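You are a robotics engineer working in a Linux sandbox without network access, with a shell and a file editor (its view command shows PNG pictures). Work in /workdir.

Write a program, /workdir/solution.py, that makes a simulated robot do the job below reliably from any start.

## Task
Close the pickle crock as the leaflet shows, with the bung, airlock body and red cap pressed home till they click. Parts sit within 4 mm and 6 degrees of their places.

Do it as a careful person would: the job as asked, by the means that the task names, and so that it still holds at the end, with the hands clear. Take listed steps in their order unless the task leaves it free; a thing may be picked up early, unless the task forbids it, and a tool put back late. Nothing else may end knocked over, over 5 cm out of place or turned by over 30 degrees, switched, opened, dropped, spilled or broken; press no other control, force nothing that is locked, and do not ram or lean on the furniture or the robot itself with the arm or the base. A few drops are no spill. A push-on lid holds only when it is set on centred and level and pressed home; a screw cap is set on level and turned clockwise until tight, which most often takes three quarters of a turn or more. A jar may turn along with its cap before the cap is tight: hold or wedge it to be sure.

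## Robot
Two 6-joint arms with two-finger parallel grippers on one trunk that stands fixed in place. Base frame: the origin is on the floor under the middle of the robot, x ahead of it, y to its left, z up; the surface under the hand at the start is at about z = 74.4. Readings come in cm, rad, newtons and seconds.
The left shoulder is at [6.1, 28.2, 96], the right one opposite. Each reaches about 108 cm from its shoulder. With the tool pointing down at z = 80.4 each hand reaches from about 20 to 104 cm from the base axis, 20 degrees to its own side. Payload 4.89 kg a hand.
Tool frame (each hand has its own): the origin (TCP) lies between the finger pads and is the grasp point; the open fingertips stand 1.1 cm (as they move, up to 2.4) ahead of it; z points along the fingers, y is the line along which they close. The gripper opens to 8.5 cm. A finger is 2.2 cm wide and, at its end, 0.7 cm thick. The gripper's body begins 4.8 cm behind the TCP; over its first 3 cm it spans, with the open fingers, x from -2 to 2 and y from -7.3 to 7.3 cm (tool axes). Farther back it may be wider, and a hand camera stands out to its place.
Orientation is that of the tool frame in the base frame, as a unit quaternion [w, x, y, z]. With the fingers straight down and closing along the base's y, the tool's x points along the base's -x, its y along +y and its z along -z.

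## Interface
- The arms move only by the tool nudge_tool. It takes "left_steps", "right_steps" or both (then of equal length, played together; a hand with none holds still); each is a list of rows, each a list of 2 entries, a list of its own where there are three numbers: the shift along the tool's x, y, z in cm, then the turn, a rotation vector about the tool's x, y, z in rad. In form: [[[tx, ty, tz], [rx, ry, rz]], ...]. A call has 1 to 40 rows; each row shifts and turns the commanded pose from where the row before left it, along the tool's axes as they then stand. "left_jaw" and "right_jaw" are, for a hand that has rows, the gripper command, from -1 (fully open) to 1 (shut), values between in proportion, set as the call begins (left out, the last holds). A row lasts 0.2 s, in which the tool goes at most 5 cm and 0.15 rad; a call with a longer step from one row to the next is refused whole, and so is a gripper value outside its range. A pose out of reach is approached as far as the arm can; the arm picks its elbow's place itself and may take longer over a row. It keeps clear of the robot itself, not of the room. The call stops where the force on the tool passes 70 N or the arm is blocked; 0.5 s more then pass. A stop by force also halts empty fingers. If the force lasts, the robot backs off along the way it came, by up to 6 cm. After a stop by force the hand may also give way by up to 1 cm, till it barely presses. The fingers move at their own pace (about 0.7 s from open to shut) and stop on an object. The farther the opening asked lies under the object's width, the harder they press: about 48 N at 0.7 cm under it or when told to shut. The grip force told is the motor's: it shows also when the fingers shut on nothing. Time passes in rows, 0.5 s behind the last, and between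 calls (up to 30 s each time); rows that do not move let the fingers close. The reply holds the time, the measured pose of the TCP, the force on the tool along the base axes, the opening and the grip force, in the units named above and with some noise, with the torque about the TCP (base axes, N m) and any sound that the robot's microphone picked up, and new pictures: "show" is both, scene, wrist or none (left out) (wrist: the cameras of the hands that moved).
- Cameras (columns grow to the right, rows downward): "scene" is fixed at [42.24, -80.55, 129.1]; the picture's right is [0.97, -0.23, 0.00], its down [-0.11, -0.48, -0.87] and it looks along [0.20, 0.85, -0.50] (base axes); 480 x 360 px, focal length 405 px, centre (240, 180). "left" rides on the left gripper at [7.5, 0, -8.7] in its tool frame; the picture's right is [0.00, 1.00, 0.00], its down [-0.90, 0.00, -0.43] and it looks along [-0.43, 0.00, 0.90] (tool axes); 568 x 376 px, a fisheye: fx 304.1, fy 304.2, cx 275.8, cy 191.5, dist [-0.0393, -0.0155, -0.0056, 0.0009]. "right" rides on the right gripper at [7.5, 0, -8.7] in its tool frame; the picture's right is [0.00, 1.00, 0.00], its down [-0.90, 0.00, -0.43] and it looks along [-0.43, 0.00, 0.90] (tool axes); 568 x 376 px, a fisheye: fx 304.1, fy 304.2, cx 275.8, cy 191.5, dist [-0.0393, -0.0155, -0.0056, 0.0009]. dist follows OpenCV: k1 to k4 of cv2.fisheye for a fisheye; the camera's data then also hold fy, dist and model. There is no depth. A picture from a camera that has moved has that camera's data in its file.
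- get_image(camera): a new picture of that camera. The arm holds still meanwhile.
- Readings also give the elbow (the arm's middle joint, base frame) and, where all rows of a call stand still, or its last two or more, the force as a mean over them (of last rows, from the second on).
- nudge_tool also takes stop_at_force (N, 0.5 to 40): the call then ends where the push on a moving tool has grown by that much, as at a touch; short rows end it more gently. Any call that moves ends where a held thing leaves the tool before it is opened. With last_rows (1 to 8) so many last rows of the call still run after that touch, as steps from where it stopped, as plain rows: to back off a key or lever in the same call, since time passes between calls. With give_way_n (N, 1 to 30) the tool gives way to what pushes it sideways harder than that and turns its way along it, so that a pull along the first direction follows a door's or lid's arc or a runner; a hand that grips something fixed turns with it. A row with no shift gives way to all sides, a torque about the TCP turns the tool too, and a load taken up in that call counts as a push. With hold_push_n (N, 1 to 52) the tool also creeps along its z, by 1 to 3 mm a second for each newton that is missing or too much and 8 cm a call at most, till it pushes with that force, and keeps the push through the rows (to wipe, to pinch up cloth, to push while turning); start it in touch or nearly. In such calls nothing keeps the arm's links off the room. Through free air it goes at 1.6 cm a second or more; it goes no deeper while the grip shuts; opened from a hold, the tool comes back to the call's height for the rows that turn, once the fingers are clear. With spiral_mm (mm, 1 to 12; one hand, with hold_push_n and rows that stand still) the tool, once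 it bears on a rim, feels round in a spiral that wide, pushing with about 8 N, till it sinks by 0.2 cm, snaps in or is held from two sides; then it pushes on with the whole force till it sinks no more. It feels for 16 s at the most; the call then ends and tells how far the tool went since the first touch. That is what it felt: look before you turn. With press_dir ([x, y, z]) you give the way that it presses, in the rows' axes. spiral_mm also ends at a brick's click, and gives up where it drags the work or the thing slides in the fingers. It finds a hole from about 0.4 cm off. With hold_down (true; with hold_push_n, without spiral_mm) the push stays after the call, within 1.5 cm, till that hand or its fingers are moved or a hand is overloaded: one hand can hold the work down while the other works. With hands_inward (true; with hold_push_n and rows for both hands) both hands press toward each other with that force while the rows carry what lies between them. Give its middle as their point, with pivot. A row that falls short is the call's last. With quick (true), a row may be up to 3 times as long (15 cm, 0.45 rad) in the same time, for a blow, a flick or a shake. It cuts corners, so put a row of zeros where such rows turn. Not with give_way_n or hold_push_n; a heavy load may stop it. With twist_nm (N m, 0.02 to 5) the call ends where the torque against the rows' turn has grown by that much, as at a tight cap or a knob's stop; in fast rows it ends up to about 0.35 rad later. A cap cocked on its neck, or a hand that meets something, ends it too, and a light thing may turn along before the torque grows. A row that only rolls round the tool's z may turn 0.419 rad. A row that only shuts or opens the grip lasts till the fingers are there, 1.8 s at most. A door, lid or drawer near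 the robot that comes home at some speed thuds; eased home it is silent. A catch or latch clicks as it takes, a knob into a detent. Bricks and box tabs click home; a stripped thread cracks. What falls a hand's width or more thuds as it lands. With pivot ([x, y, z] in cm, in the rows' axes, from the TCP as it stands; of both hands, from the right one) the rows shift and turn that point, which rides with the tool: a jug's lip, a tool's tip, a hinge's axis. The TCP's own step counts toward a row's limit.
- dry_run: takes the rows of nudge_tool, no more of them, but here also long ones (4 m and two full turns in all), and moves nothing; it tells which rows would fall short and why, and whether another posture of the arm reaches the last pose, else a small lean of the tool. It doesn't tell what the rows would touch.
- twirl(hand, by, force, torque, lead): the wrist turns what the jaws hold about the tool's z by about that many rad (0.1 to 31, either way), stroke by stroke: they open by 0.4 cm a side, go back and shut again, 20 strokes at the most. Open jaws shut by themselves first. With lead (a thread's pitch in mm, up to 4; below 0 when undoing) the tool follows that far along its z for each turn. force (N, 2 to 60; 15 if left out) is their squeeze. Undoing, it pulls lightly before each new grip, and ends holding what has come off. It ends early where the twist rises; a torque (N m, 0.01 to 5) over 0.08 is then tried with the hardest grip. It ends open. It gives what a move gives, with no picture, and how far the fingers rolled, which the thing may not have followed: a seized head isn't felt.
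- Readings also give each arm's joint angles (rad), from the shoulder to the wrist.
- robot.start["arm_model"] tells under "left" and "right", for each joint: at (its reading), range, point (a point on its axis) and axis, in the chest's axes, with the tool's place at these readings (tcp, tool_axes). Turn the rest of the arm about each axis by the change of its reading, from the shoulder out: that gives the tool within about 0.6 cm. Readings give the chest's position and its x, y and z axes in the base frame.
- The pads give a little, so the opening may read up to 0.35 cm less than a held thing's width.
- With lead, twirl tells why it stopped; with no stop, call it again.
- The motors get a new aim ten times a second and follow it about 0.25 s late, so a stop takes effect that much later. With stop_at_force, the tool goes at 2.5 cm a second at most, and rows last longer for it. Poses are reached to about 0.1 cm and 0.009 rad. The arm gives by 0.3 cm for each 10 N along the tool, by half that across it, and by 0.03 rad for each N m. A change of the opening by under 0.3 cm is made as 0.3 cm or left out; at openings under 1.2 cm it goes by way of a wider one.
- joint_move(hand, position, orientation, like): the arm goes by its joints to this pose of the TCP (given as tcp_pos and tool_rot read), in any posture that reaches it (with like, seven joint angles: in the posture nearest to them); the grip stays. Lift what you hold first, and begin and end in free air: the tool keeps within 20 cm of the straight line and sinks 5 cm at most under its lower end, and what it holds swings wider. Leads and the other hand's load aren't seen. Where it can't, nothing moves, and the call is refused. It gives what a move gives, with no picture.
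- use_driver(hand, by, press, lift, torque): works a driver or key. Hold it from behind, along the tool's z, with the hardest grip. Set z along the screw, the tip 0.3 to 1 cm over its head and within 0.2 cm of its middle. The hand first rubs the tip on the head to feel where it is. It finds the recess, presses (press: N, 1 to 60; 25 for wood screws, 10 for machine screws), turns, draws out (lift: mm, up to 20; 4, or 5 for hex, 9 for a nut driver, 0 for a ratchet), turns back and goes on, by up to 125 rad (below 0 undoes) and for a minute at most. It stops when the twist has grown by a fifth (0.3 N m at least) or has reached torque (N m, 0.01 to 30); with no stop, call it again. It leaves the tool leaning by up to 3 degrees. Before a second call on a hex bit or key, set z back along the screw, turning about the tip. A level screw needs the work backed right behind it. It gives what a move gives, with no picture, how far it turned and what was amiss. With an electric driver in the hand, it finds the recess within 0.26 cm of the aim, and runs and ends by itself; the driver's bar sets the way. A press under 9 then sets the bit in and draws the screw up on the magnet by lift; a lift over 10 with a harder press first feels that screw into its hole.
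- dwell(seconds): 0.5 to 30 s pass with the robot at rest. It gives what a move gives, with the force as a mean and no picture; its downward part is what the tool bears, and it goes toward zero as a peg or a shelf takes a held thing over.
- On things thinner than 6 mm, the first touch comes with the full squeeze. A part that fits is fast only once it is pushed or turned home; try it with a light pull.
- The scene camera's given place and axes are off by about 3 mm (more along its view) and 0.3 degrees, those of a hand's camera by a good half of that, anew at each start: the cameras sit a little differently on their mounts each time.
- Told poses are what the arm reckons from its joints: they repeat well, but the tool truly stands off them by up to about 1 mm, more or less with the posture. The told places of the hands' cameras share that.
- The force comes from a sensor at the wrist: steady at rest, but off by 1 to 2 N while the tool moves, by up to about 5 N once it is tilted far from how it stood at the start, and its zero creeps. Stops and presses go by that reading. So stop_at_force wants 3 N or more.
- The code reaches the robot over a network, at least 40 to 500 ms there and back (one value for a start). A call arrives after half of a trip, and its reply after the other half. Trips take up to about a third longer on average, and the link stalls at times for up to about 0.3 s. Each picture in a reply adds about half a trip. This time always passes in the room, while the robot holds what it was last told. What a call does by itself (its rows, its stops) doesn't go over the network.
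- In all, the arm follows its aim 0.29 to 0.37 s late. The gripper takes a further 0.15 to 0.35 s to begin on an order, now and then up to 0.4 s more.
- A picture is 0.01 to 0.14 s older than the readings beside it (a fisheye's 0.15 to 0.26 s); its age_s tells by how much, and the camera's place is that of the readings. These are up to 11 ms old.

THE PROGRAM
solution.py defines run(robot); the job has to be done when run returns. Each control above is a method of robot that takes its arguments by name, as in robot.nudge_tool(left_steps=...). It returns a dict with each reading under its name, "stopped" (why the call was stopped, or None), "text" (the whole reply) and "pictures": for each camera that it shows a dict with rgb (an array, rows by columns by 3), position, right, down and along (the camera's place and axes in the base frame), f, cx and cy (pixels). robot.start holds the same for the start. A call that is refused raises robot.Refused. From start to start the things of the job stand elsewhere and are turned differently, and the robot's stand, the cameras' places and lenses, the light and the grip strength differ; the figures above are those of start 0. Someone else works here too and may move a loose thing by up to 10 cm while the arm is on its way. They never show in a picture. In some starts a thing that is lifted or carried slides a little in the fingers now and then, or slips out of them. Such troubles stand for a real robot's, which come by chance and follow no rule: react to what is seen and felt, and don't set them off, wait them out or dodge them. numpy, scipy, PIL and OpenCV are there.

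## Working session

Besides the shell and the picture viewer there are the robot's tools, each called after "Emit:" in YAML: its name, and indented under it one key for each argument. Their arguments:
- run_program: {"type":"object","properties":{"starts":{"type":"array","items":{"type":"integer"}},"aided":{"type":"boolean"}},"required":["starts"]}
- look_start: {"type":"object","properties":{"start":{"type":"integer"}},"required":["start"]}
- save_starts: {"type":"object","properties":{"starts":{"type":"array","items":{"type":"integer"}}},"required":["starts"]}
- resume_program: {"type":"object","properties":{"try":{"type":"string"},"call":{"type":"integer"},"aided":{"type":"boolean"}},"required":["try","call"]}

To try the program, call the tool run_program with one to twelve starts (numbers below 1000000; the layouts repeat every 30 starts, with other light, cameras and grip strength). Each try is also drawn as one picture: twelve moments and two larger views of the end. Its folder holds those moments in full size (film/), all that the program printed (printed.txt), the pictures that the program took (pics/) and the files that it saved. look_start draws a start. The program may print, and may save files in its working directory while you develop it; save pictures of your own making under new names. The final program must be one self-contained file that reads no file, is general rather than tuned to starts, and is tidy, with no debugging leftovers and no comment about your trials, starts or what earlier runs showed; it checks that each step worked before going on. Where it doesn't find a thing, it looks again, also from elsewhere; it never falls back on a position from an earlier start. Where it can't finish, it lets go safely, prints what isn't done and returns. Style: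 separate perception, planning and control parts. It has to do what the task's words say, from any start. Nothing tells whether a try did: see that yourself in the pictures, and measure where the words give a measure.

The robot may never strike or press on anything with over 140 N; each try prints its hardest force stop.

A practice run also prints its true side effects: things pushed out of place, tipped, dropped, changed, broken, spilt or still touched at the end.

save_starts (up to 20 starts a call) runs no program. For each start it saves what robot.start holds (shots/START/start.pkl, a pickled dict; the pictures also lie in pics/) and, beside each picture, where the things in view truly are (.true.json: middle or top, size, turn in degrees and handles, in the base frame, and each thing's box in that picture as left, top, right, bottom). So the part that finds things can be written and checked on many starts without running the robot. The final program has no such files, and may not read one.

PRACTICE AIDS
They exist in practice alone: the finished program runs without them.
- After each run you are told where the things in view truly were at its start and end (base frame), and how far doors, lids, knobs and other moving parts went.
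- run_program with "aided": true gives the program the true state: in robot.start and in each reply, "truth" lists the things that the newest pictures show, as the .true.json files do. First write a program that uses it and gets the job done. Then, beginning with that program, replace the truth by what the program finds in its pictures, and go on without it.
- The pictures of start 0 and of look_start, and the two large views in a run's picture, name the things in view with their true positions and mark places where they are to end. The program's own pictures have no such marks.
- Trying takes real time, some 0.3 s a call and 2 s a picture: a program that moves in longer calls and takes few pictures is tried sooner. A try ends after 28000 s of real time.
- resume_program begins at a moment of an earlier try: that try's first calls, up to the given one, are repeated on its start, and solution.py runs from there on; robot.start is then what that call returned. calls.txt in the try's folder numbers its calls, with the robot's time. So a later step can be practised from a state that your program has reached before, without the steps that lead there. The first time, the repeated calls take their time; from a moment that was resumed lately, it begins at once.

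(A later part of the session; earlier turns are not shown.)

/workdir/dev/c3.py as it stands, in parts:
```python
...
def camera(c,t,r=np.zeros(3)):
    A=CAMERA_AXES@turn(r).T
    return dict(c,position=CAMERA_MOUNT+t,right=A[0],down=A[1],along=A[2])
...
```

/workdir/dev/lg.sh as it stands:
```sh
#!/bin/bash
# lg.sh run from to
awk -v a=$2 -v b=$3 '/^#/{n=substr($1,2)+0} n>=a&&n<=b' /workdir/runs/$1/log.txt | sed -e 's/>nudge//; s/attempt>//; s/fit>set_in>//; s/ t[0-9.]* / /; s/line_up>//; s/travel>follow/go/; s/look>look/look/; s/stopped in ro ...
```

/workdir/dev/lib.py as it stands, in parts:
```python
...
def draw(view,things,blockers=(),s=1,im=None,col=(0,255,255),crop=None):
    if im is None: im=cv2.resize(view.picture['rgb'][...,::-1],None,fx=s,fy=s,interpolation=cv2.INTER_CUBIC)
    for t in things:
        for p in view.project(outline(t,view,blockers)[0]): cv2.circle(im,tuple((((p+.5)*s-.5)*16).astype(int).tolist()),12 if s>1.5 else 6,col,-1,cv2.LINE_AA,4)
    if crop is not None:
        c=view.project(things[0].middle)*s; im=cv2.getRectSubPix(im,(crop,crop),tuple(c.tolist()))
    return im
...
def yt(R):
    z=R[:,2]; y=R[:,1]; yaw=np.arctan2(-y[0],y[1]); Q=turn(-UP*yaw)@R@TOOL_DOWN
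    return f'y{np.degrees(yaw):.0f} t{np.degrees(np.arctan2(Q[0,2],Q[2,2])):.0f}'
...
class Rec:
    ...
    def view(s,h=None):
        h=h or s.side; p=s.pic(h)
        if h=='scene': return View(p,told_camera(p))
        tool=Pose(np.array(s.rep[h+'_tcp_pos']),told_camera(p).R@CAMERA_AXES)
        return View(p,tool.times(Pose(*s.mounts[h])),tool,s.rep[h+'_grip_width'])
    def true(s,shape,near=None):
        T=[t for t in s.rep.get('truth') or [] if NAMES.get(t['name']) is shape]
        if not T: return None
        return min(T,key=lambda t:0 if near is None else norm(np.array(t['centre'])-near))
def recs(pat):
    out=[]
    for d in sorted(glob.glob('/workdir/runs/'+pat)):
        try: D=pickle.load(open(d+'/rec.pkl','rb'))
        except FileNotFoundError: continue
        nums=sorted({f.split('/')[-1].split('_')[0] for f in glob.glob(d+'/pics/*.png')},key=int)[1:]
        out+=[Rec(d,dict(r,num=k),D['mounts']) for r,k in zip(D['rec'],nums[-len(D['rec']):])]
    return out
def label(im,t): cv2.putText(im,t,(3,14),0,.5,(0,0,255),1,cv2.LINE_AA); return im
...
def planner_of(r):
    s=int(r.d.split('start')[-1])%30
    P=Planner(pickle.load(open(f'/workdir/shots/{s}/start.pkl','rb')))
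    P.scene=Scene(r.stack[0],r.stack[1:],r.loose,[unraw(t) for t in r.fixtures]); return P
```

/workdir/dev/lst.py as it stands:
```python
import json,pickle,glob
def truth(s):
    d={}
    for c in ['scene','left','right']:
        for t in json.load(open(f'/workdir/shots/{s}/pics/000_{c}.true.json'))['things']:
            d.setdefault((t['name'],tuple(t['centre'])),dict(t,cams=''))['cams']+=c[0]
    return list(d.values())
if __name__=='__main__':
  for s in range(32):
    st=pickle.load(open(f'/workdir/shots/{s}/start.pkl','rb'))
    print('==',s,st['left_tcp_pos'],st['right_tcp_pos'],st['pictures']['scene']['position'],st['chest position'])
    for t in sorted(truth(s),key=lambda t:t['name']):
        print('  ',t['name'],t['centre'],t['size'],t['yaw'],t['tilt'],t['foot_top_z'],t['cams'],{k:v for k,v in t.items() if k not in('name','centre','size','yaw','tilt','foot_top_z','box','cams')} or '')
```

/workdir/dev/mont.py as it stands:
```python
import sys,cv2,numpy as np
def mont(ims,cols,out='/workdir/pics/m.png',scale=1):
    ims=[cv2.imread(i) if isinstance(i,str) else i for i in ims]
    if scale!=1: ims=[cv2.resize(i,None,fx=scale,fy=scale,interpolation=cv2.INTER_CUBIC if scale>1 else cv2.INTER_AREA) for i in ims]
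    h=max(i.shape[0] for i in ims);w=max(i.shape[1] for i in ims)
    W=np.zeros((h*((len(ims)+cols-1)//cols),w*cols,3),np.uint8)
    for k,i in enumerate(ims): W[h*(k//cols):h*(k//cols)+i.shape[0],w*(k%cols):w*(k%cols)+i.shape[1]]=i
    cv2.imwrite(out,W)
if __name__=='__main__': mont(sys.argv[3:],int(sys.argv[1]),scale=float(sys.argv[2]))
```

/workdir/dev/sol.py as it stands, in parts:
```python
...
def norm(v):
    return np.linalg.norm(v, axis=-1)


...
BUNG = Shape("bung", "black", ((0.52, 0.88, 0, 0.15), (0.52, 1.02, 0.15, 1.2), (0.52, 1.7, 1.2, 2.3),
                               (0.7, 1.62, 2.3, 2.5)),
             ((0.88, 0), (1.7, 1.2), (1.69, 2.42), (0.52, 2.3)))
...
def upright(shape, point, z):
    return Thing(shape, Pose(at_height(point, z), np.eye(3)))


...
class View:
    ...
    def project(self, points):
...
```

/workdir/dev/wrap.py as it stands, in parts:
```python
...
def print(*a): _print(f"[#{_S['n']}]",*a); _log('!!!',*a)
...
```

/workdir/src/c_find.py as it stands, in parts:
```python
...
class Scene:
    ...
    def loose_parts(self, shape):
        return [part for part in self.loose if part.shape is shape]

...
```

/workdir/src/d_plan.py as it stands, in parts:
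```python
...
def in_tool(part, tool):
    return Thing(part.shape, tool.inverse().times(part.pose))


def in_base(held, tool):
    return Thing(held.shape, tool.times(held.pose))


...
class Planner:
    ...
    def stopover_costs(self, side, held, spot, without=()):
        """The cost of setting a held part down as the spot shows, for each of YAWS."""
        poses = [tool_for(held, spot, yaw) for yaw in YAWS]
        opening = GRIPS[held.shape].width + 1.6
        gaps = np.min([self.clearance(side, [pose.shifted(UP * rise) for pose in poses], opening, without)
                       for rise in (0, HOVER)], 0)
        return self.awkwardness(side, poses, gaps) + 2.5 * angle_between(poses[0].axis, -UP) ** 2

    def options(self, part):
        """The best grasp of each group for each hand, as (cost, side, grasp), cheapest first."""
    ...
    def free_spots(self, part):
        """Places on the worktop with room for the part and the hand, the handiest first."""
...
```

Emit:
run_program:
  starts: [0,2,6,9,11,13]
  aided: true

```text
start 0: the program ran to its end; ended at 1398 s after 359 calls; force stops 0; side effects: none; picture: runs/016_start0/film.png
truly, at the start (base frame, cm): pickle crock middle [63.6, 4.4, 81.7], turned 102.0 degrees; brine plate middle [66.0, 39.9, 76.9], turned -27.0 degrees; crock weight middle [46.6, 9.5, 75.3], turned -165.0 degrees; crock weight middle [44.4, 37.7, 75.3], turned 55.0 degrees; crock gasket middle [77.9, 25.5, 74.9], turned -81.0 degrees; crock lid middle [80.6, -10.4, 75.9], turned 19.0 degrees; airlock float middle [91.5, -20.3, 76.0], turned 44.0 degrees; rubber bung middle [76.2, 2.9, 75.7], turned 62.0 degrees; airlock body middle [52.7, -16.5, 76.2], turned -142.0 degrees; airlock cap middle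 [64.7, -33.0, 75.1], turned 16.0 degrees; airlock holder middle [77.9, -25.9, 75.6], turned -79.0 degrees
truly, at the end (base frame, cm): pickle crock middle [63.6, 4.4, 81.7], turned 102.0 degrees; brine plate middle [63.6, 4.4, 84.4], turned -59.0 degrees; crock weight middle [63.6, 4.4, 85.0], turned -150.0 degrees; crock gasket middle [63.6, 4.6, 87.9], turned -96.0 degrees; crock lid middle [70.0, 1.2, 90.5], turned 31.0 degrees; airlock float middle [91.5, -20.3, 76.0], turned 44.0 degrees; rubber bung middle [76.2, 2.9, 75.7], turned 62.0 degrees; airlock body middle [52.7, -16.5, 76.2], turned -142.0 degrees; airlock cap middle [64.7, -33.0, 75.1], turned 16.0 degrees
[#11] INJECT askew plate
[#21] Looking again: the brine plate slipped out of the fingers.
[#31] Looking again: the weight slipped out of the fingers.
[#47] INJECT askew weight
[#53] Looking again: the weight slipped out of the fingers.
[#96] INJECT drop lid
[#98] Looking again: the lid slipped out of the fingers.
[#118] Looking again: the lid is not to be seen.
[#138] Looking again: the lid is not to be seen.
[#158] Looking again: the lid is not to be seen.
[#178] Looking again: the lid is not to be seen.
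[#198] Looking again: the lid is not to be seen.
[#218] Looking again: the lid is not to be seen.
[#238] Looking again: the lid is not to be seen.
[#258] Looking again: the lid is not to be seen.
[#278] Looking again: the lid is not to be seen.
[#298] Looking again: the lid is not to be seen.
[#318] Looking again: the lid is not to be seen.
[#338] Looking again: the lid is not to be seen.
[#358] Looking again: the lid is not to be seen.
[#359] Not done: lid, bung, airlock body, float, red cap.

start 2: the program ran to its end; ended at 1014 s after 287 calls; force stops 0; side effects: none; picture: runs/016_start2/film.png
truly, at the start (base frame, cm): pickle crock middle [75.6, -3.5, 81.4], turned -83.0 degrees; brine plate middle [59.5, 12.9, 76.6], turned -107.0 degrees; crock weight middle [53.2, 27.0, 74.9], turned 130.0 degrees; crock weight middle [95.1, 14.6, 74.9], turned -88.0 degrees; crock gasket middle [79.2, 21.6, 74.5], turned -120.0 degrees; crock lid middle [75.3, -22.6, 75.5], turned -99.0 degrees; airlock float middle [41.3, -15.9, 75.7], turned 136.0 degrees; rubber bung middle [51.1, 3.8, 75.3], turned 110.0 degrees; airlock body middle [76.4, -34.8, 75.8], turned -6.0 degrees; airlock cap middle [42.1, -33.6, 74.8], turned 19.0 degrees; airlock holder middle [63.4, -33.9, 75.3], turned -99.0 degrees
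truly, at the end (base frame, cm): pickle crock middle [75.6, -3.5, 81.4], turned -83.0 degrees; brine plate middle [75.6, -3.5, 84.1], turned -108.0 degrees; crock weight middle [77.2, -6.8, 84.9], turned -151.0 degrees; crock gasket middle [79.2, 21.6, 74.5], turned -120.0 degrees; crock lid middle [75.3, -22.6, 75.5], turned -99.0 degrees; airlock float middle [41.3, -15.9, 75.7], turned 136.0 degrees; rubber bung middle [51.1, 3.8, 75.3], turned 110.0 degrees; airlock body middle [76.4, -34.8, 75.8], turned -6.0 degrees; airlock cap middle [42.1, -33.6, 74.8], turned 19.0 degrees
[#11] INJECT crock plate
[#11] Looking again: the left hand has no clear way.
[#63] INJECT askew weight
[#69] Looking again: the weight slipped out of the fingers.
[#108] Looking again: the second weight is not to be seen.
[#123] Looking again: the second weight is not to be seen.
[#137] Looking again: the second weight is not to be seen.
[#151] Looking again: the second weight is not to be seen.
[#165] Looking again: the second weight is not to be seen.
[#179] Looking again: the second weight is not to be seen.
[#193] Looking again: the second weight is not to be seen.
[#202] Looking again: the right hand did not get where it was sent (fell short).
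[#216] Looking again: the second weight is not to be seen.
[#230] Looking again: the second weight is not to be seen.
[#244] Looking again: the second weight is not to be seen.
[#258] Looking again: the second weight is not to be seen.
[#272] Looking again: the second weight is not to be seen.
[#286] Looking again: the second weight is not to be seen.
[#287] Not done: second weight, gasket, lid, bung, airlock body, float, red cap.

start 6: the program ran to its end; ended at 910 s after 316 calls; force stops 0; side effects: none; picture: runs/016_start6/film.png
truly, at the start (base frame, cm): pickle crock middle [58.1, -20.5, 81.5], turned -108.0 degrees; brine plate middle [57.7, 3.6, 76.7], turned 106.0 degrees; crock weight middle [71.1, -6.4, 75.1], turned -100.0 degrees; crock weight middle [74.1, 9.1, 75.1], turned 79.0 degrees; crock gasket middle [88.0, -0.3, 74.7], turned 87.0 degrees; crock lid middle [80.1, -39.4, 75.7], turned -101.0 degrees; airlock float middle [71.7, -20.1, 75.8], turned -129.0 degrees; rubber bung middle [63.8, -59.7, 75.5], turned 111.0 degrees; airlock body middle [81.3, -26.9, 76.0], turned 90.0 degrees; airlock cap middle [51.4, -43.7, 74.9], turned -1.0 degrees; airlock holder middle [67.8, -50.2, 75.4], turned -101.0 degrees
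truly, at the end (base frame, cm): pickle crock middle [58.1, -20.5, 81.5], turned -108.0 degrees; crock lid middle [58.1, -20.5, 89.6], turned -71.0 degrees; airlock float middle [71.7, -20.1, 75.8], turned -129.0 degrees; rubber bung middle [60.3, -28.2, 75.6], turned 156.0 degrees; airlock body middle [81.3, -26.9, 76.0], turned 90.0 degrees; airlock cap middle [51.4, -43.7, 74.9], turned -1.0 degrees
[#11] INJECT askew plate
[#17] Looking again: the brine plate slipped out of the fingers.
[#28] INJECT drop weight
[#30] Looking again: the weight slipped out of the fingers.
[#113] INJECT crock lid
[#131] INJECT drop bung
[#133] Looking again: the bung slipped out of the fingers.
[#147] Looking again: neither hand can take the bung where it lies.
[#161] Looking again: neither hand can take the bung where it lies.
[#175] Looking again: neither hand can take the bung where it lies.
[#189] Looking again: neither hand can take the bung where it lies.
[#203] Looking again: neither hand can take the bung where it lies.
[#217] Looking again: neither hand can take the bung where it lies.
[#231] Looking again: neither hand can take the bung where it lies.
[#245] Looking again: neither hand can take the bung where it lies.
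[#259] Looking again: neither hand can take the bung where it lies.
[#273] Looking again: neither hand can take the bung where it lies.
[#287] Looking again: neither hand can take the bung where it lies.
[#301] Looking again: neither hand can take the bung where it lies.
[#315] Looking again: neither hand can take the bung where it lies.
[#316] Not done: bung, airlock body, float, red cap.

start 9: the program ran to its end; ended at 1822 s after 662 calls; force stops 0; side effects: none; picture: runs/016_start9/film.png
truly, at the start (base frame, cm): pickle crock middle [71.6, 3.4, 81.2], turned 176.0 degrees; brine plate middle [49.8, 11.9, 76.4], turned 47.0 degrees; crock weight middle [49.9, 34.2, 74.8], turned 5.0 degrees; crock weight middle [77.9, 42.5, 74.8], turned 109.0 degrees; crock gasket middle [80.6, 20.8, 74.4], turned -86.0 degrees; crock lid middle [84.6, -14.5, 75.4], turned -88.0 degrees; airlock float middle [62.9, -25.7, 75.5], turned 79.0 degrees; rubber bung middle [83.8, 6.4, 75.2], turned 156.0 degrees; airlock body middle [54.4, -29.2, 75.7], turned 52.0 degrees; airlock cap middle [54.4, -0.4, 74.6], turned -46.0 degrees; airlock holder middle [72.5, -26.4, 75.1], turned -90.0 degrees
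truly, at the end (base frame, cm): pickle crock middle [71.6, 3.4, 81.2], turned 176.0 degrees; crock weight middle [74.0, 4.4, 84.7], turned -21.0 degrees; crock weight middle [51.6, 15.9, 74.8], turned 90.0 degrees; crock gasket middle [80.6, 20.8, 74.4], turned -86.0 degrees; crock lid middle [84.6, -14.5, 75.4], turned -88.0 degrees; airlock float middle [62.9, -25.7, 75.5], turned 79.0 degrees; rubber bung middle [83.8, 6.4, 75.2], turned 156.0 degrees; airlock body middle [54.4, -29.2, 75.7], turned 52.0 degrees; airlock cap middle [54.4, -0.4, 74.6], turned -46.0 degrees
[#11] INJECT crock plate
[#27] INJECT askew weight
[#33] Looking again: the weight slipped out of the fingers.
[#78] Looking again: the first weight does not go in.
[#126] Looking again: the first weight does not go in.
[#174] Looking again: the first weight does not go in.
[#222] Looking again: the first weight does not go in.
[#270] Looking again: the first weight does not go in.
[#318] Looking again: the first weight does not go in.
[#366] Looking again: the first weight does not go in.
[#414] Looking again: the first weight does not go in.
[#462] Looking again: the first weight does not go in.
[#510] Looking again: the first weight does not go in.
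[#558] Looking again: the first weight does not go in.
[#606] Looking again: the first weight does not go in.
[#654] Looking again: the first weight does not go in.
[#662] Not done: first weight, second weight, gasket, lid, bung, airlock body, float, red cap.

start 11: the program ran to its end; ended at 892 s after 337 calls; force stops 0; side effects: none; picture: runs/016_start11/film.png
truly, at the start (base frame, cm): pickle crock middle [57.2, 0.2, 82.2], turned -23.0 degrees; brine plate middle [65.6, 16.9, 77.4], turned 140.0 degrees; crock weight middle [90.4, 27.7, 75.7], turned -2.0 degrees; crock weight middle [81.4, 31.3, 75.7], turned 129.0 degrees; crock gasket middle [84.6, 10.8, 75.3], turned -102.0 degrees; crock lid middle [81.1, -27.5, 76.3], turned -3.0 degrees; airlock float middle [71.6, -4.8, 76.5], turned 23.0 degrees; rubber bung middle [84.8, -4.7, 76.1], turned 74.0 degrees; airlock body middle [60.9, -24.9, 76.7], turned -85.0 degrees; airlock cap middle [69.0, -13.3, 75.6], turned 131.0 degrees; airlock holder middle [66.3, -34.6, 76.1], turned -103.0 degrees
truly, at the end (base frame, cm): pickle crock middle [57.2, 0.2, 82.2], turned -23.0 degrees; crock lid middle [57.3, 0.1, 90.2], turned 28.0 degrees; airlock float middle [71.6, -4.8, 76.5], turned 23.0 degrees; rubber bung middle [49.7, -27.4, 76.5], turned 29.0 degrees; airlock body middle [60.9, -24.9, 76.7], turned -85.0 degrees; airlock cap middle [68.7, -13.8, 75.6], turned 129.0 degrees
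[#11] INJECT askew plate
[#17] Looking again: the brine plate slipped out of the fingers.
[#27] INJECT drop weight
[#29] Looking again: the weight slipped out of the fingers.
[#98] INJECT crock lid
[#114] INJECT drop bung
[#116] Looking again: the bung slipped out of the fingers.
[#162] Looking again: the bung does not sit right.
[#211] Looking again: the bung does not go in.
[#246] Looking again: neither hand can take the bung where it lies.
[#256] Looking again: neither hand can take the bung where it lies.
[#266] Looking again: neither hand can take the bung where it lies.
[#276] Looking again: neither hand can take the bung where it lies.
[#286] Looking again: neither hand can take the bung where it lies.
[#296] Looking again: neither hand can take the bung where it lies.
[#306] Looking again: neither hand can take the bung where it lies.
[#316] Looking again: neither hand can take the bung where it lies.
[#326] Looking again: neither hand can take the bung where it lies.
[#336] Looking again: neither hand can take the bung where it lies.
[#337] Not done: bung, airlock body, float, red cap.

start 13: the program ran to its end; ended at 1845 s after 440 calls; force stops 0; side effects: pk bung on the floor; picture: runs/016_start13/film.png
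truly, at the start (base frame, cm): pickle crock middle [55.3, 5.0, 82.1], turned -25.0 degrees; brine plate middle [64.7, 25.3, 77.3], turned -172.0 degrees; crock weight middle [72.3, 8.1, 75.7], turned 2.0 degrees; crock weight middle [94.9, 34.8, 75.7], turned 28.0 degrees; crock gasket middle [84.9, 19.7, 75.3], turned 164.0 degrees; crock lid middle [84.7, -0.1, 76.3], turned 150.0 degrees; airlock float middle [58.0, -32.1, 76.4], turned -130.0 degrees; rubber bung middle [58.9, -22.7, 76.1], turned 44.0 degrees; airlock body middle [59.9, -14.5, 76.6], turned -52.0 degrees; airlock cap middle [80.6, -17.1, 75.5], turned -27.0 degrees; airlock holder middle [66.8, -25.0, 76.0], turned -102.0 degrees
truly, at the end (base frame, cm): pickle crock middle [55.3, 5.0, 82.1], turned -25.0 degrees; brine plate middle [55.4, 4.9, 84.8], turned 158.0 degrees; crock weight middle [55.4, 4.9, 85.4], turned -2.0 degrees; crock lid middle [55.4, 5.0, 90.2], turned 135.0 degrees; airlock float middle [58.0, -32.1, 76.4], turned -130.0 degrees; airlock body middle [59.9, -14.5, 76.6], turned -52.0 degrees; airlock cap middle [80.6, -17.1, 75.5], turned -27.0 degrees
[#11] INJECT crock plate
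[#23] Looking again: the weight is no longer where it was seen.
[#39] INJECT drop weight
[#41] Looking again: the weight slipped out of the fingers.
[#124] INJECT crock lid
[#140] INJECT drop bung
[#142] Looking again: the bung slipped out of the fingers.
[#166] Looking again: the bung is not to be seen.
[#190] Looking again: the bung is not to be seen.
[#214] Looking again: the bung is not to be seen.
[#233] Looking again: the left hand did not get where it was sent (fell short).
[#257] Looking again: the bung is not to be seen.
[#281] Looking again: the bung is not to be seen.
[#305] Looking again: the bung is not to be seen.
[#324] Looking again: the left hand did not get where it was sent (fell short).
[#348] Looking again: the bung is not to be seen.
[#372] Looking again: the bung is not to be seen.
[#396] Looking again: the bung is not to be seen.
[#420] Looking again: the bung is not to be seen.
[#439] Looking again: the left hand did not get where it was sent (fell short).
[#440] Not done: bung, airlock body, float, red cap.
```

```bash
cd /workdir/dev && ./lg.sh 016_start11 114 256 175 | grep -vE "near crock|>go |survey|look n2|read_scene|>rise|>move" | cut -c1-160 | sed 's/fit>_si>set_in>//; s/ F \[[^]]*\]//' | head -70; ./lg.sh 016_start6 133 150 400 | grep -E "read_scene"
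```

```text
!!! INJECT drop bung
#115 r _t>follow n11 [59.27, -0.15, 97.47] w 3.04 9.1 
#116 r _t n1 [59.34, -0.25, 97.47] w 4.61 0.1 thud 
!!! Looking again: the bung slipped out of the fingers.
 on_crock None 
 near bung@[ 71.54 -13.09 76.08] lean0 ERR[-0.46 -0.19 -0.72] tt147 moved[-0.33 -0.09 0. ] sc0.21
#134 r pick>lower n12 [71.46, -13.1, 78.54] w 5.0 0.1 
#135 r pick>take n2 [71.47, -13.1, 78.56] w 2.95 8.5 
 in_hand bung@[57.74 0.25 95.17] lean14 ERR[-0.06 -0.05 -0.43] tt147 moved[-0.48 0. -0.23] sc0.17
 near lid@[57.36 0.12 90.18] lean0 ERR[ 0.16 -0.08 -0.02] tt0 moved[ 0.03 -0.02 0. ] sc0.43
 in_hand bung@[57.35 0.11 94.9 ] lean0 ERR[ 0.05 0.01 -0.5 ] tt161 moved[-0. -0. -0.] sc0.14
 near lid@[57.4 0.15 90.18] lean0 ERR[ 0.2 -0.05 -0.02] tt0 moved[0.01 0.05 0. ] sc0.37
#142 r lower n4 [56.43, -0.41, 95.52] w 2.95 8.1 foot[ 0.08 -0.02 17.39]
#143 r lower n7 [56.45, -0.4, 94.9] w 2.95 8.4 TOUCH4 foot[ 0.13 0.01 16.78]
#144 r lower n6 [56.46, -0.41, 94.81] w 2.95 8.3 TOUCH3 foot[ 0.14 0. 16.69]
#145 r fit>_p>press_home>push n2 [56.47, -0.42, 94.82] w 2.29 52.2 foot[ 0.14 0.01 16.7 ]
#146 r fit>_p>press_home>push n8 {'hold_push_n': 15.0} [56.42, -0.43, 94.54] w 2.29 52.8 foot[ 0.12 0.02 16.43]
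#147 r fit>_p>press_home>push n8 {'hold_push_n': 28.0} [56.36, -0.45, 94.38] w 2.29 53.9 foot[ 0.07 -0. 16.28]
#148 r fit>_p>press_home>push n8 {'hold_push_n': 40.0} [56.37, -0.43, 94.34] w 2.29 53.5 foot[ 0.09 0.03 16.24]
#149 r fit>_p>press_home>push n8 {'hold_push_n': 52.0} [56.38, -0.42, 94.33] w 2.29 53.8 foot[ 0.12 0.05 16.24]
#150 r fit>let_go n2 [56.41, -0.45, 94.34] w 4.28 0.0 
#152 r fit>follow n1 [56.49, -0.4, 98.4] w 8.51 0.1 
 on_crock bung@[57.25 -0.01 91.73] lean0 ERR[ 0.15 -0.01 -1.17] tt180 off[-0.16 -0.15 0.05] sc0.23 col0.96
#155 r check_seat>press_from_above>lower n11 [57.38, 0.16, 96.63] w 1.31 0.2 TOUCH8 
#156 r check_seat>press_from_above>lower n6 [57.37, 0.16, 96.63] w 1.31 0.1 TOUCH3 
#157 r check_seat>press_from_above>_p>press_home>push n8 {'hold_push_n': 15.0} [57.37, 0.16, 96.61] w 1.31 0.1 
#158 r check_seat>press_from_above>_p>press_home>push n8 {'hold_push_n': 28.0} [57.37, 0.17, 96.59] w 1.37 1.0 
#159 r check_seat>press_from_above>_p>press_home>push n8 {'hold_push_n': 40.0} [57.4, 0.17, 96.58] w 1.37 2.3 
#160 r check_seat>press_from_above>_p>press_home>push n8 {'hold_push_n': 52.0} [57.41, 0.2, 96.58] w 1.4 4.3 
#161 r check_seat>press_from_above>ease_aside n5 [57.41, 0.2, 96.79] w 2.32 0.0 
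!!! Looking again: the bung does not sit right.
 on_crock bung@[57.24 0.02 91.74] lean0 ERR[ 0.04 -0.08 -1.16] tt180 off[-0.16 -0.15 0.06] sc0.32 col0.98
#168 r again>check_seat>press_from_above>lower n11 [57.4, 0.1, 96.66] w 1.31 0.0 TOUCH7 
#169 r again>check_seat>press_from_above>lower n6 [57.4, 0.1, 96.66] w 1.31 0.0 TOUCH3 
#170 r again>check_seat>press_from_above>_p>press_home>push n8 {'hold_push_n': 15.0} [57.39, 0.1, 96.64] w 1.31 0.0 
#171 r again>check_seat>press_from_above>_p>press_home>push n8 {'hold_push_n': 28.0} [57.39, 0.11, 96.63] w 1.31 1.0 
#172 r again>check_seat>press_from_above>_p>press_home>push n8 {'hold_push_n': 40.0} [57.39, 0.12, 96.62] w 1.37 2.1 
#173 r again>check_seat>press_from_above>_p>press_home>push n8 {'hold_push_n': 52.0} [57.4, 0.14, 96.61] w 1.4 3.7 
#174 r again>check_seat>press_from_above>ease_aside n5 [57.42, 0.14, 96.8] w 2.29 0.2 
 near bung@[57.34 0.06 91.74] lean0 ERR[ 0.14 -0.04 -1.16] tt180 moved[0.1 0.04 0. ] sc0.26
#179 r pick>lower n12 [57.32, 0.08, 94.29] w 5.0 0.1 
#180 r pick>take n2 [57.31, 0.08, 94.32] w 3.04 10.2 
 in_hand bung@[57.46 0.15 96.36] lean4 ERR[0.16 0.05 0.16] tt180 moved[-0.06 -0.02 -1.42] sc0.30
 near lid@[57.45 0.19 90.18] lean0 ERR[ 0.15 -0.01 -0.02] tt0 moved[0.05 0.02 0. ] sc0.42
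 in_hand bung@[57.49 0.18 94.92] lean0 ERR[0.19 0.08 0.22] tt176 moved[-0. -0. -0.] sc0.28
 near lid@[57.47 0.19 90.18] lean0 ERR[ 0.17 -0.01 -0.02] tt0 moved[ 0.02 -0. 0. ] sc0.36
#187 r lower n4 [57.52, 0.2, 94.6] w 3.01 10.2 foot[ 0.22 -0.01 17.36]
#188 r lower n7 [57.48, 0.27, 94.25] w 3.01 10.0 TOUCH4 foot[ 0.17 0.05 17.01]
#189 r lower n6 [57.49, 0.26, 94.2] w 3.01 9.7 TOUCH3 foot[ 0.18 0.04 16.96]
#190 r push n2 [57.48, 0.26, 94.22] w 2.32 52.3 foot[ 0.17 0.05 16.98]
#191 r push n8 {'hold_push_n': 8.0, 'spiral_mm': 4} [57.4, 0.2, 94.19] w 2.32 52.4 foot[ 0.12 0.01 16.95]
#192 r lower n5 [57.41, 0.2, 94.2] w 2.32 51.7 TOUCH3 foot[ 0.12 -0.01 16.96]
 in_hand bung@[57.31 0.11 95.12] lean0 ERR[0.11 0.01 0.22] tt180 moved[ 0.17 -0.02 -0.17] sc0.11
 near lid@[57.44 0.06 90.18] lean0 ERR[ 0.14 -0.04 -0.02] tt0 moved[-0.03 -0.12 0. ] sc0.42
#197 r lower n4 [57.61, 0.22, 94.38] w 2.32 52.8 foot[ 0.18 -0.07 17.32]
#198 r lower n7 [57.6, 0.21, 94.2] w 2.32 52.3 TOUCH3 foot[ 0.17 -0.08 17.14]
#199 r lower n7 [57.6, 0.21, 94.19] w 2.32 52.0 TOUCH3 foot[ 0.17 -0.08 17.13]
#200 r push n8 {'hold_push_n': 8.0, 'spiral_mm': 4} [57.58, 0.18, 94.16] w 2.32 52.1 foot[ 0.15 -0.11 17.1 ]
#201 r lower n5 [57.59, 0.18, 94.17] w 2.32 51.6 TOUCH3 foot[ 0.15 -0.12 17.11]
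 in_hand bung@[57.47 0.08 94.93] lean0 ERR[ 0.07 -0.02 0.23] tt179 moved[-0. -0. -0.] sc0.10
 near lid@[57.46 0.07 90.18] lean0 ERR[ 0.16 -0.03 -0.02] tt0 moved[-0.01 0. 0. ] sc0.43
#206 r lower n4 [57.6, 0.21, 94.44] w 2.32 52.1 foot[ 0.17 -0.07 17.38]
#207 r lower n7 [57.63, 0.2, 94.19] w 2.32 51.9 TOUCH3 foot[ 0.19 -0.09 17.13]
#208 r lower n7 [57.62, 0.2, 94.19] w 2.32 52.7 TOUCH3 foot[ 0.18 -0.09 17.13]
#209 r push n8 {'hold_push_n': 8.0, 'spiral_mm': 4} [57.58, 0.17, 94.18] w 2.32 51.4 foot[ 0.14 -0.12 17.12]
#210 r lower n5 [57.55, 0.19, 94.19] w 2.32 52.3 TOUCH3 foot[ 0.11 -0.09 17.13]
!!! Looking again: the bung does not go in.
 in_hand bung@[ 49.81 -27.35 81.69] lean0 ERR[ 0.11 -0.05 0.19] tt179 moved[ 0. -0. 0.] sc0.10
#215 r again>set_aside>set_down>put_down>lower n14 [49.95, -27.22, 77.38] w 2.32 51.9 TOUCH14 
#216 r again>set_aside>set_down>put_down>lower n3 [49.94, -27.22, 77.39] w 2.32 52.3 TOUCH2 
 read_scene table 74.17 crock[ 58.1 -20.5]; plate[ 58.1 -20.6]; eight[ 58.2 -20.5]; eight[ 58.2 -20.6]; asket[ 58.2 -20.7]; lid[ 58.2 -20.5]; d cap[ 51.4 -43.7]; float[ 71.7 -20. ]; bung[ 60.5 -28.1]L57; body[ 81.3 -27. ]L90; rktop[ 35. -10.8]; aflet[ 97.5 -16.8]; older[ 68. -50.4]
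```

```bash
cd /workdir/dev && cat > b5.py <<'E'
from lib import *
# b5.py shape run:n,n,... -> crops with the program's belief
sh=globals()[sys.argv[1]]; ims=[]
for a in sys.argv[2:]:
    d,ns=a.split(':'); A=recs(d)
    for i,r in enumerate(A):
        if str(r.n) in ns.split(','):
            v=r.view(); t=r.true(sh); c=np.array(t['centre']); print(r.n,t['centre'],t['yaw'],t['tilt'],r.who[-30:])
            nx=A[min(i+1,len(A)-1)]; s=norm(v.camera.p-c)/7.5*2/max(2,sh.radius)
            bel=[in_base(r.held,v.tool)] if r.held else [p for p in nx.loose if p.shape is sh]
            im=draw(v,bel,s=s)
            ims.append(label(cv2.getRectSubPix(im,(300,300),tuple((v.project(c)*s).tolist())),f"{r.n} tt{t['tilt']}"))
mont(ims,4)
E
grep -E "look n2" ../runs/016_start11/log.txt | awk '{printf "%s %s; ",$1,$4}' | sed 's/attempt>//g; s/>look>look>nudge//g' | cut -c700-1700; grep -E "inspect.*look>look" ../runs/016_start6/log.txt | cut -c1-5 | head -5
```

```text
#42 t
#44 t
#145 
#147 
#159 
```

```bash
cd /workdir/dev && ./lg.sh 016_start11 114 250 | grep "look n2" | awk '{printf "%s %s; ",$1,$3}' | sed 's/fit>_si>//g; s/look_at>look//g'; echo; python b5.py BUNG 016_start11:128,130,132,138,153,164,166,243,245 016_start6:145,147
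```

```text
#118 again>; #120 again>; #128 inspect>; #130 inspect>; #132 pick>look; #138 set_in>look; #140 set_in>look; #153 fit>look; #164 again>; #166 again>; #177 pick>look; #183 set_in>look; #185 set_in>look; #195 set_in>look; #204 set_in>look; #213 again>set_aside>set_down>look; #226 inspect>; #228 inspect>; #230 pick>look; #236 set_down>look; #244 inspect>; #246 inspect>; 
128 [72.0, -12.9, 76.8] 145.0 147 nspect>look_at>look>look>nudge
130 [72.0, -12.9, 76.8] 145.0 147 nspect>look_at>look>look>nudge
132 [72.0, -12.9, 76.8] 145.0 147 attempt>pick>look>look>nudge
138 [57.8, 0.3, 95.6] 160.0 147 set_in>line_up>look>look>nudge
153 [57.1, 0.0, 92.9] 165.0 180 attempt>fit>look>look>nudge
164 [57.2, 0.1, 92.9] 165.0 180 _again>look_at>look>look>nudge
166 [57.2, 0.1, 92.9] 165.0 180 _again>look_at>look>look>nudge
145 [60.3, -28.2, 75.6] 156.0 60 nspect>look_at>look>look>nudge
147 [60.3, -28.2, 75.6] 156.0 60 nspect>look_at>look>look>nudge
```

View /workdir/pics/m.png

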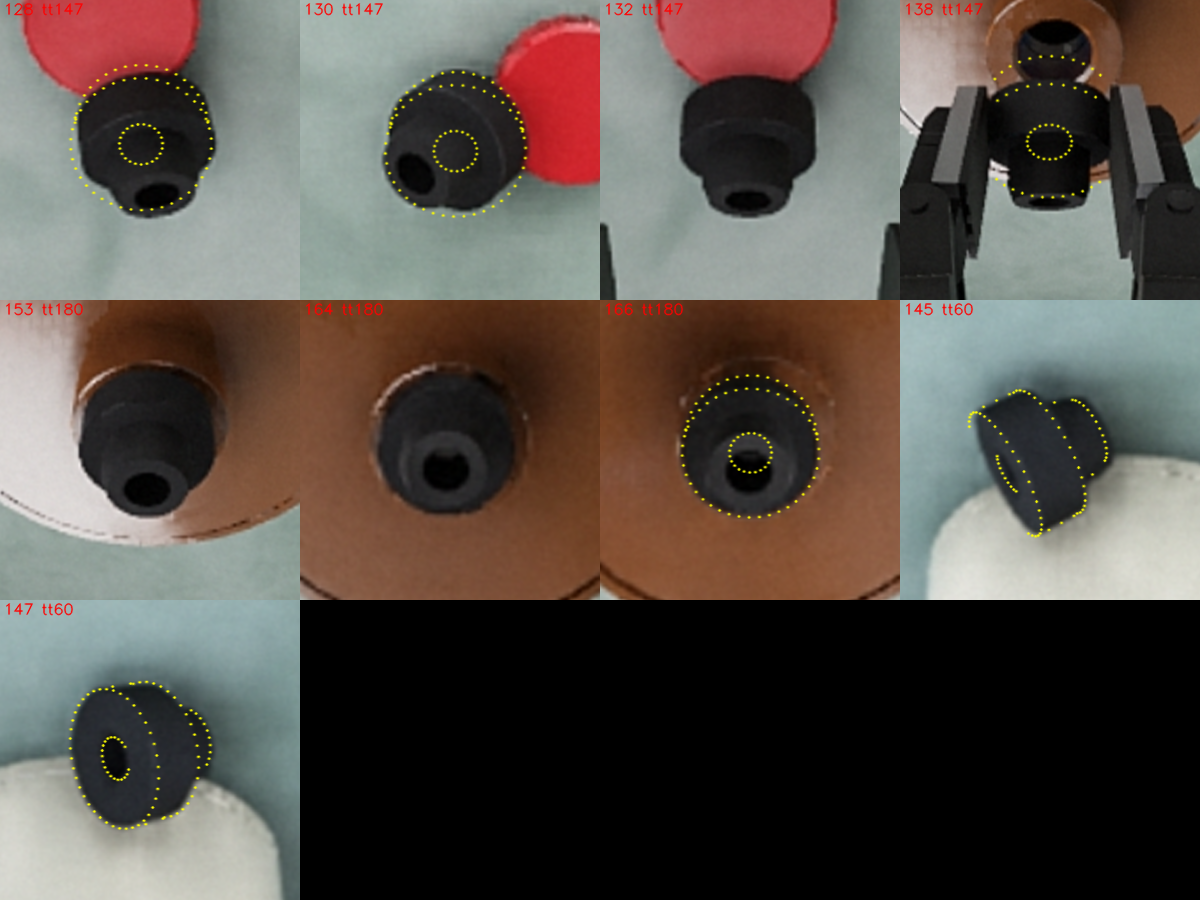

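```bash
cd /workdir/dev && ./lg.sh 016_start11 226 246 170 | grep -vE "survey|read_scene" | sed 's/ F \[[^]]*\]//' | grep -E "near|hand|lower|take|let_go"; cat > b6.py <<'E'
from lib import *
A=recs('016_start11'); i=[r.n for r in A].index(246); r=A[i+1]
P=planner_of(r); p=P.scene.loose_parts(BUNG)[0]; print(p.middle,p.pose.axis,A[i].true(BUNG))
O=P.options(p); print([(round(c,1),s,yt(g.R)) for c,s,g in O])
for place in P.free_spots(p)[:2]:
    spot=upright(BUNG,place,P.scene.table); print(place,[round(P.stopover_costs(s,in_tool(p,g),spot,[p]).min(),1) for c,s,g in O])
E
python b6.py
```

```text
 near bung@[ 49.81 -27.35 76.08] lean180 ERR[ 0.11 -0.05 -0.02] tt180 moved[-0.01 0.01 0. ] sc0.44
#232 r pick>lower n12 [49.08, -27.43, 78.03] w 5.0 0.0 
#233 r pick>take n2 [49.07, -27.43, 78.05] w 3.04 9.3 
 in_hand bung@[ 49.77 -27.62 82.04] lean90 ERR[ 0.07 -0.12 0.14] tt90 moved[ 0.02 -0.02 -0.14] sc0.29
#238 r set_down>put_down>lower n14 [50.68, -29.15, 77.29] w 3.01 8.4 TOUCH14 
#239 r set_down>put_down>lower n3 [50.73, -29.14, 77.03] w 3.01 7.7 TOUCH3 
#240 r set_down>put_down>lower n2 [50.73, -29.13, 77.03] w 3.01 8.1 TOUCH2 
#241 r set_down>put_down>let_go n2 [50.73, -29.13, 77.03] w 5.04 0.1 
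!!! Looking again: neither hand can take the bung where it lies.
[ 49.815 -27.46   76.532] [-0.489  0.872  0.   ] {'name': 'rubber bung', 'centre': [49.7, -27.4, 76.5], 'size': [3.4, 3.4, 2.5], 'yaw': 29.0, 'tilt': 90, 'foot_top_z': [74.1, 78.9]}
[(np.float64(0.1), 'right', 'y-61 t0'), (np.float64(0.3), 'right', 'y119 t0'), (np.float64(0.4), 'right', 'y-61 t-10'), (np.float64(0.5), 'right', 'y-61 t15'), (np.float64(0.6), 'right', 'y119 t10'), (np.float64(0.7), 'right', 'y-61 t-20'), (np.float64(0.8), 'right', 'y119 t-15'), (np.float64(0.8), 'right', 'y119 t20'), (np.float64(0.8), 'right', 'y-61 t30'), (np.float64(0.9), 'right', 'y-61 t-30'), (np.float64(1.0), 'right', 'y119 t30'), (np.float64(1.2), 'right', 'y-61 t-38'), (np.float64(1.2), 'right', 'y-61 t45'), (np.float64(1.2), 'right', 'y119 t-30'), (np.float64(1.2), 'right', 'y119 t38'), (np.float64(1.5), 'right', 'y-61 t-45'), (np.float64(1.6), 'right', 'y119 t45'), (np.float64(1.7), 'right', 'y119 t-45'), (np.float64(2.0), 'right', 'y119 t52'), (np.float64(2.4), 'left', 'y-61 t15'), (np.float64(3.1), 'left', 'y119 t-15'), (np.float64(3.2), 'right', 'y-61 t-52'), (np.float64(3.8), 'left', 'y-61 t-0'), (np.float64(4.4), 'left', 'y119 t0')]
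[ 49.724 -27.467  74.832] [np.float64(inf), np.float64(inf), np.float64(inf), np.float64(inf), np.float64(inf), np.float64(inf), np.float64(inf), np.float64(inf), np.float64(inf), np.float64(2.8), np.float64(inf), np.float64(2.1), np.float64(inf), np.float64(inf), np.float64(3.3), np.float64(1.5), np.float64(1.5), np.float64(inf), np.float64(1.1), np.float64(inf), np.float64(inf), np.float64(1.1), np.float64(inf), np.float64(inf)]
[ 44.724 -22.467  74.832] [np.float64(inf), np.float64(inf), np.float64(inf), np.float64(inf), np.float64(inf), np.float64(inf), np.float64(inf), np.float64(inf), np.float64(inf), np.float64(2.8), np.float64(inf), np.float64(2.1), np.float64(inf), np.float64(inf), np.float64(3.3), np.float64(1.5), np.float64(1.5), np.float64(inf), np.float64(1.1), np.float64(inf), np.float64(inf), np.float64(1.1), np.float64(inf), np.float64(inf)]
```

```bash
cd /workdir/dev && ./lg.sh 016_start13 228 234 170| grep -v read_scene; ./lg.sh 016_start2 199 203 170 | grep -v read_scene; grep -E "^ *(233)\b" ../runs/016_start13/calls.txt | cut -c1-200; ./lg.sh 016_start2 5 11 200
```

```text
#228 l again>search>look_at>look n2 [55.32, 5.23, 104.09] F [0.5, 0.1, -0.6] w 8.51 0.0 
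#229 l again>search>look_at>change_hand>park>_t>go n16 [34.65, 39.09, 109.94] F [0.3, -0.7, -0.1] w 8.51 0.1 
#230 r again>search>look_at>_t>go n21 [26.76, -31.57, 91.44] F [0.6, 0.9, 0.3] w 8.51 0.0 
#231 r again>search>look_at>look n2 [26.79, -31.55, 91.43] F [0.3, 0.7, 0.0] w 8.51 0.0 
#232 r again>search>look_at>change_hand>park>_t>go n21 [35.01, -39.02, 110.09] F [-1.4, 0.3, 0.2] w 8.51 0.1 
#233 l again>search>look_at>_t>go n24 [100.61, 59.7, 89.42] F [-0.3, 0.2, 0.0] w 8.51 0.0 
!!! Looking again: the left hand did not get where it was sent (fell short).
#234 l again>look_at>_t>go n23 [55.58, 4.76, 105.46] F [1.7, 0.4, -1.1] w 8.51 0.0 
#199 l again>survey>move_together n5 [35.09, 39.03, 110.16] F [1.1, -0.6, 1.6] w 8.53 0.1 
#200 r again>search>look_at>_t>go n21 [86.29, -15.97, 88.8] F [0.3, -1.1, 0.4] w 8.53 0.1 
#201 r again>search>look_at>look n2 [86.3, -15.98, 88.82] F [0.6, -0.5, 0.2] w 8.53 0.0 
#202 r again>search>look_at>_t>go n12 [92.96, 5.58, 94.36] F [1.2, 0.2, 1.3] w 8.53 0.1 
!!! Looking again: the right hand did not get where it was sent (fell short).
#203 r again>park>_t>go n22 [35.04, -38.88, 110.01] F [0.6, 0.7, -0.3] w 8.53 0.0 
233 841.1 s nudge_tool
#5 l survey>move_together n5 [34.93, 38.84, 109.95] F [0.3, -0.1, 1.2] w 8.53 0.0 
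 read_scene table 73.89 crock[75.4 -3.4]; asket[79. 21.7]; lid[ 75.2 -22.6]; plate[59.2 13. ]; eight[53.1 27.1]; eight[94.9 14.6]; d cap[ 42. -33.6]; float[ 41. -15.8]; bung[50.9 3.9]; body[ 76.4 -34.
#6 l pick>_t>go n16 [59.34, 13.01, 84.42] F [0.2, -1.4, 1.0] w 3.19 0.0 
#7 l pick>look n2 [59.34, 13.02, 84.44] F [0.0, -1.2, 1.0] w 3.19 0.1 
 near brine plate@[59.42 13.02 76.39] lean0 ERR[-0.08 0.12 -0.21] tt0 moved[ 0.18 -0.02 0. ] sc0.40
#8 l pick>move n2 [59.44, 12.99, 82.9] F [1.0, 0.1, 1.1] w 3.19 0.0 
#9 l pick>lower n12 [59.48, 13.01, 78.93] F [0.8, 0.0, 0.7] w 3.19 0.1 
#10 l pick>take n2 [59.48, 13.02, 78.95] F [0.7, -0.2, 0.7] w 1.59 49.1 
#11 l pick>rise n6 [59.43, 13.01, 84.49] F [0.3, 0.1, 0.7] w 1.59 49.4 
!!! INJECT crock plate
!!! Looking again: the left hand has no clear way.
```

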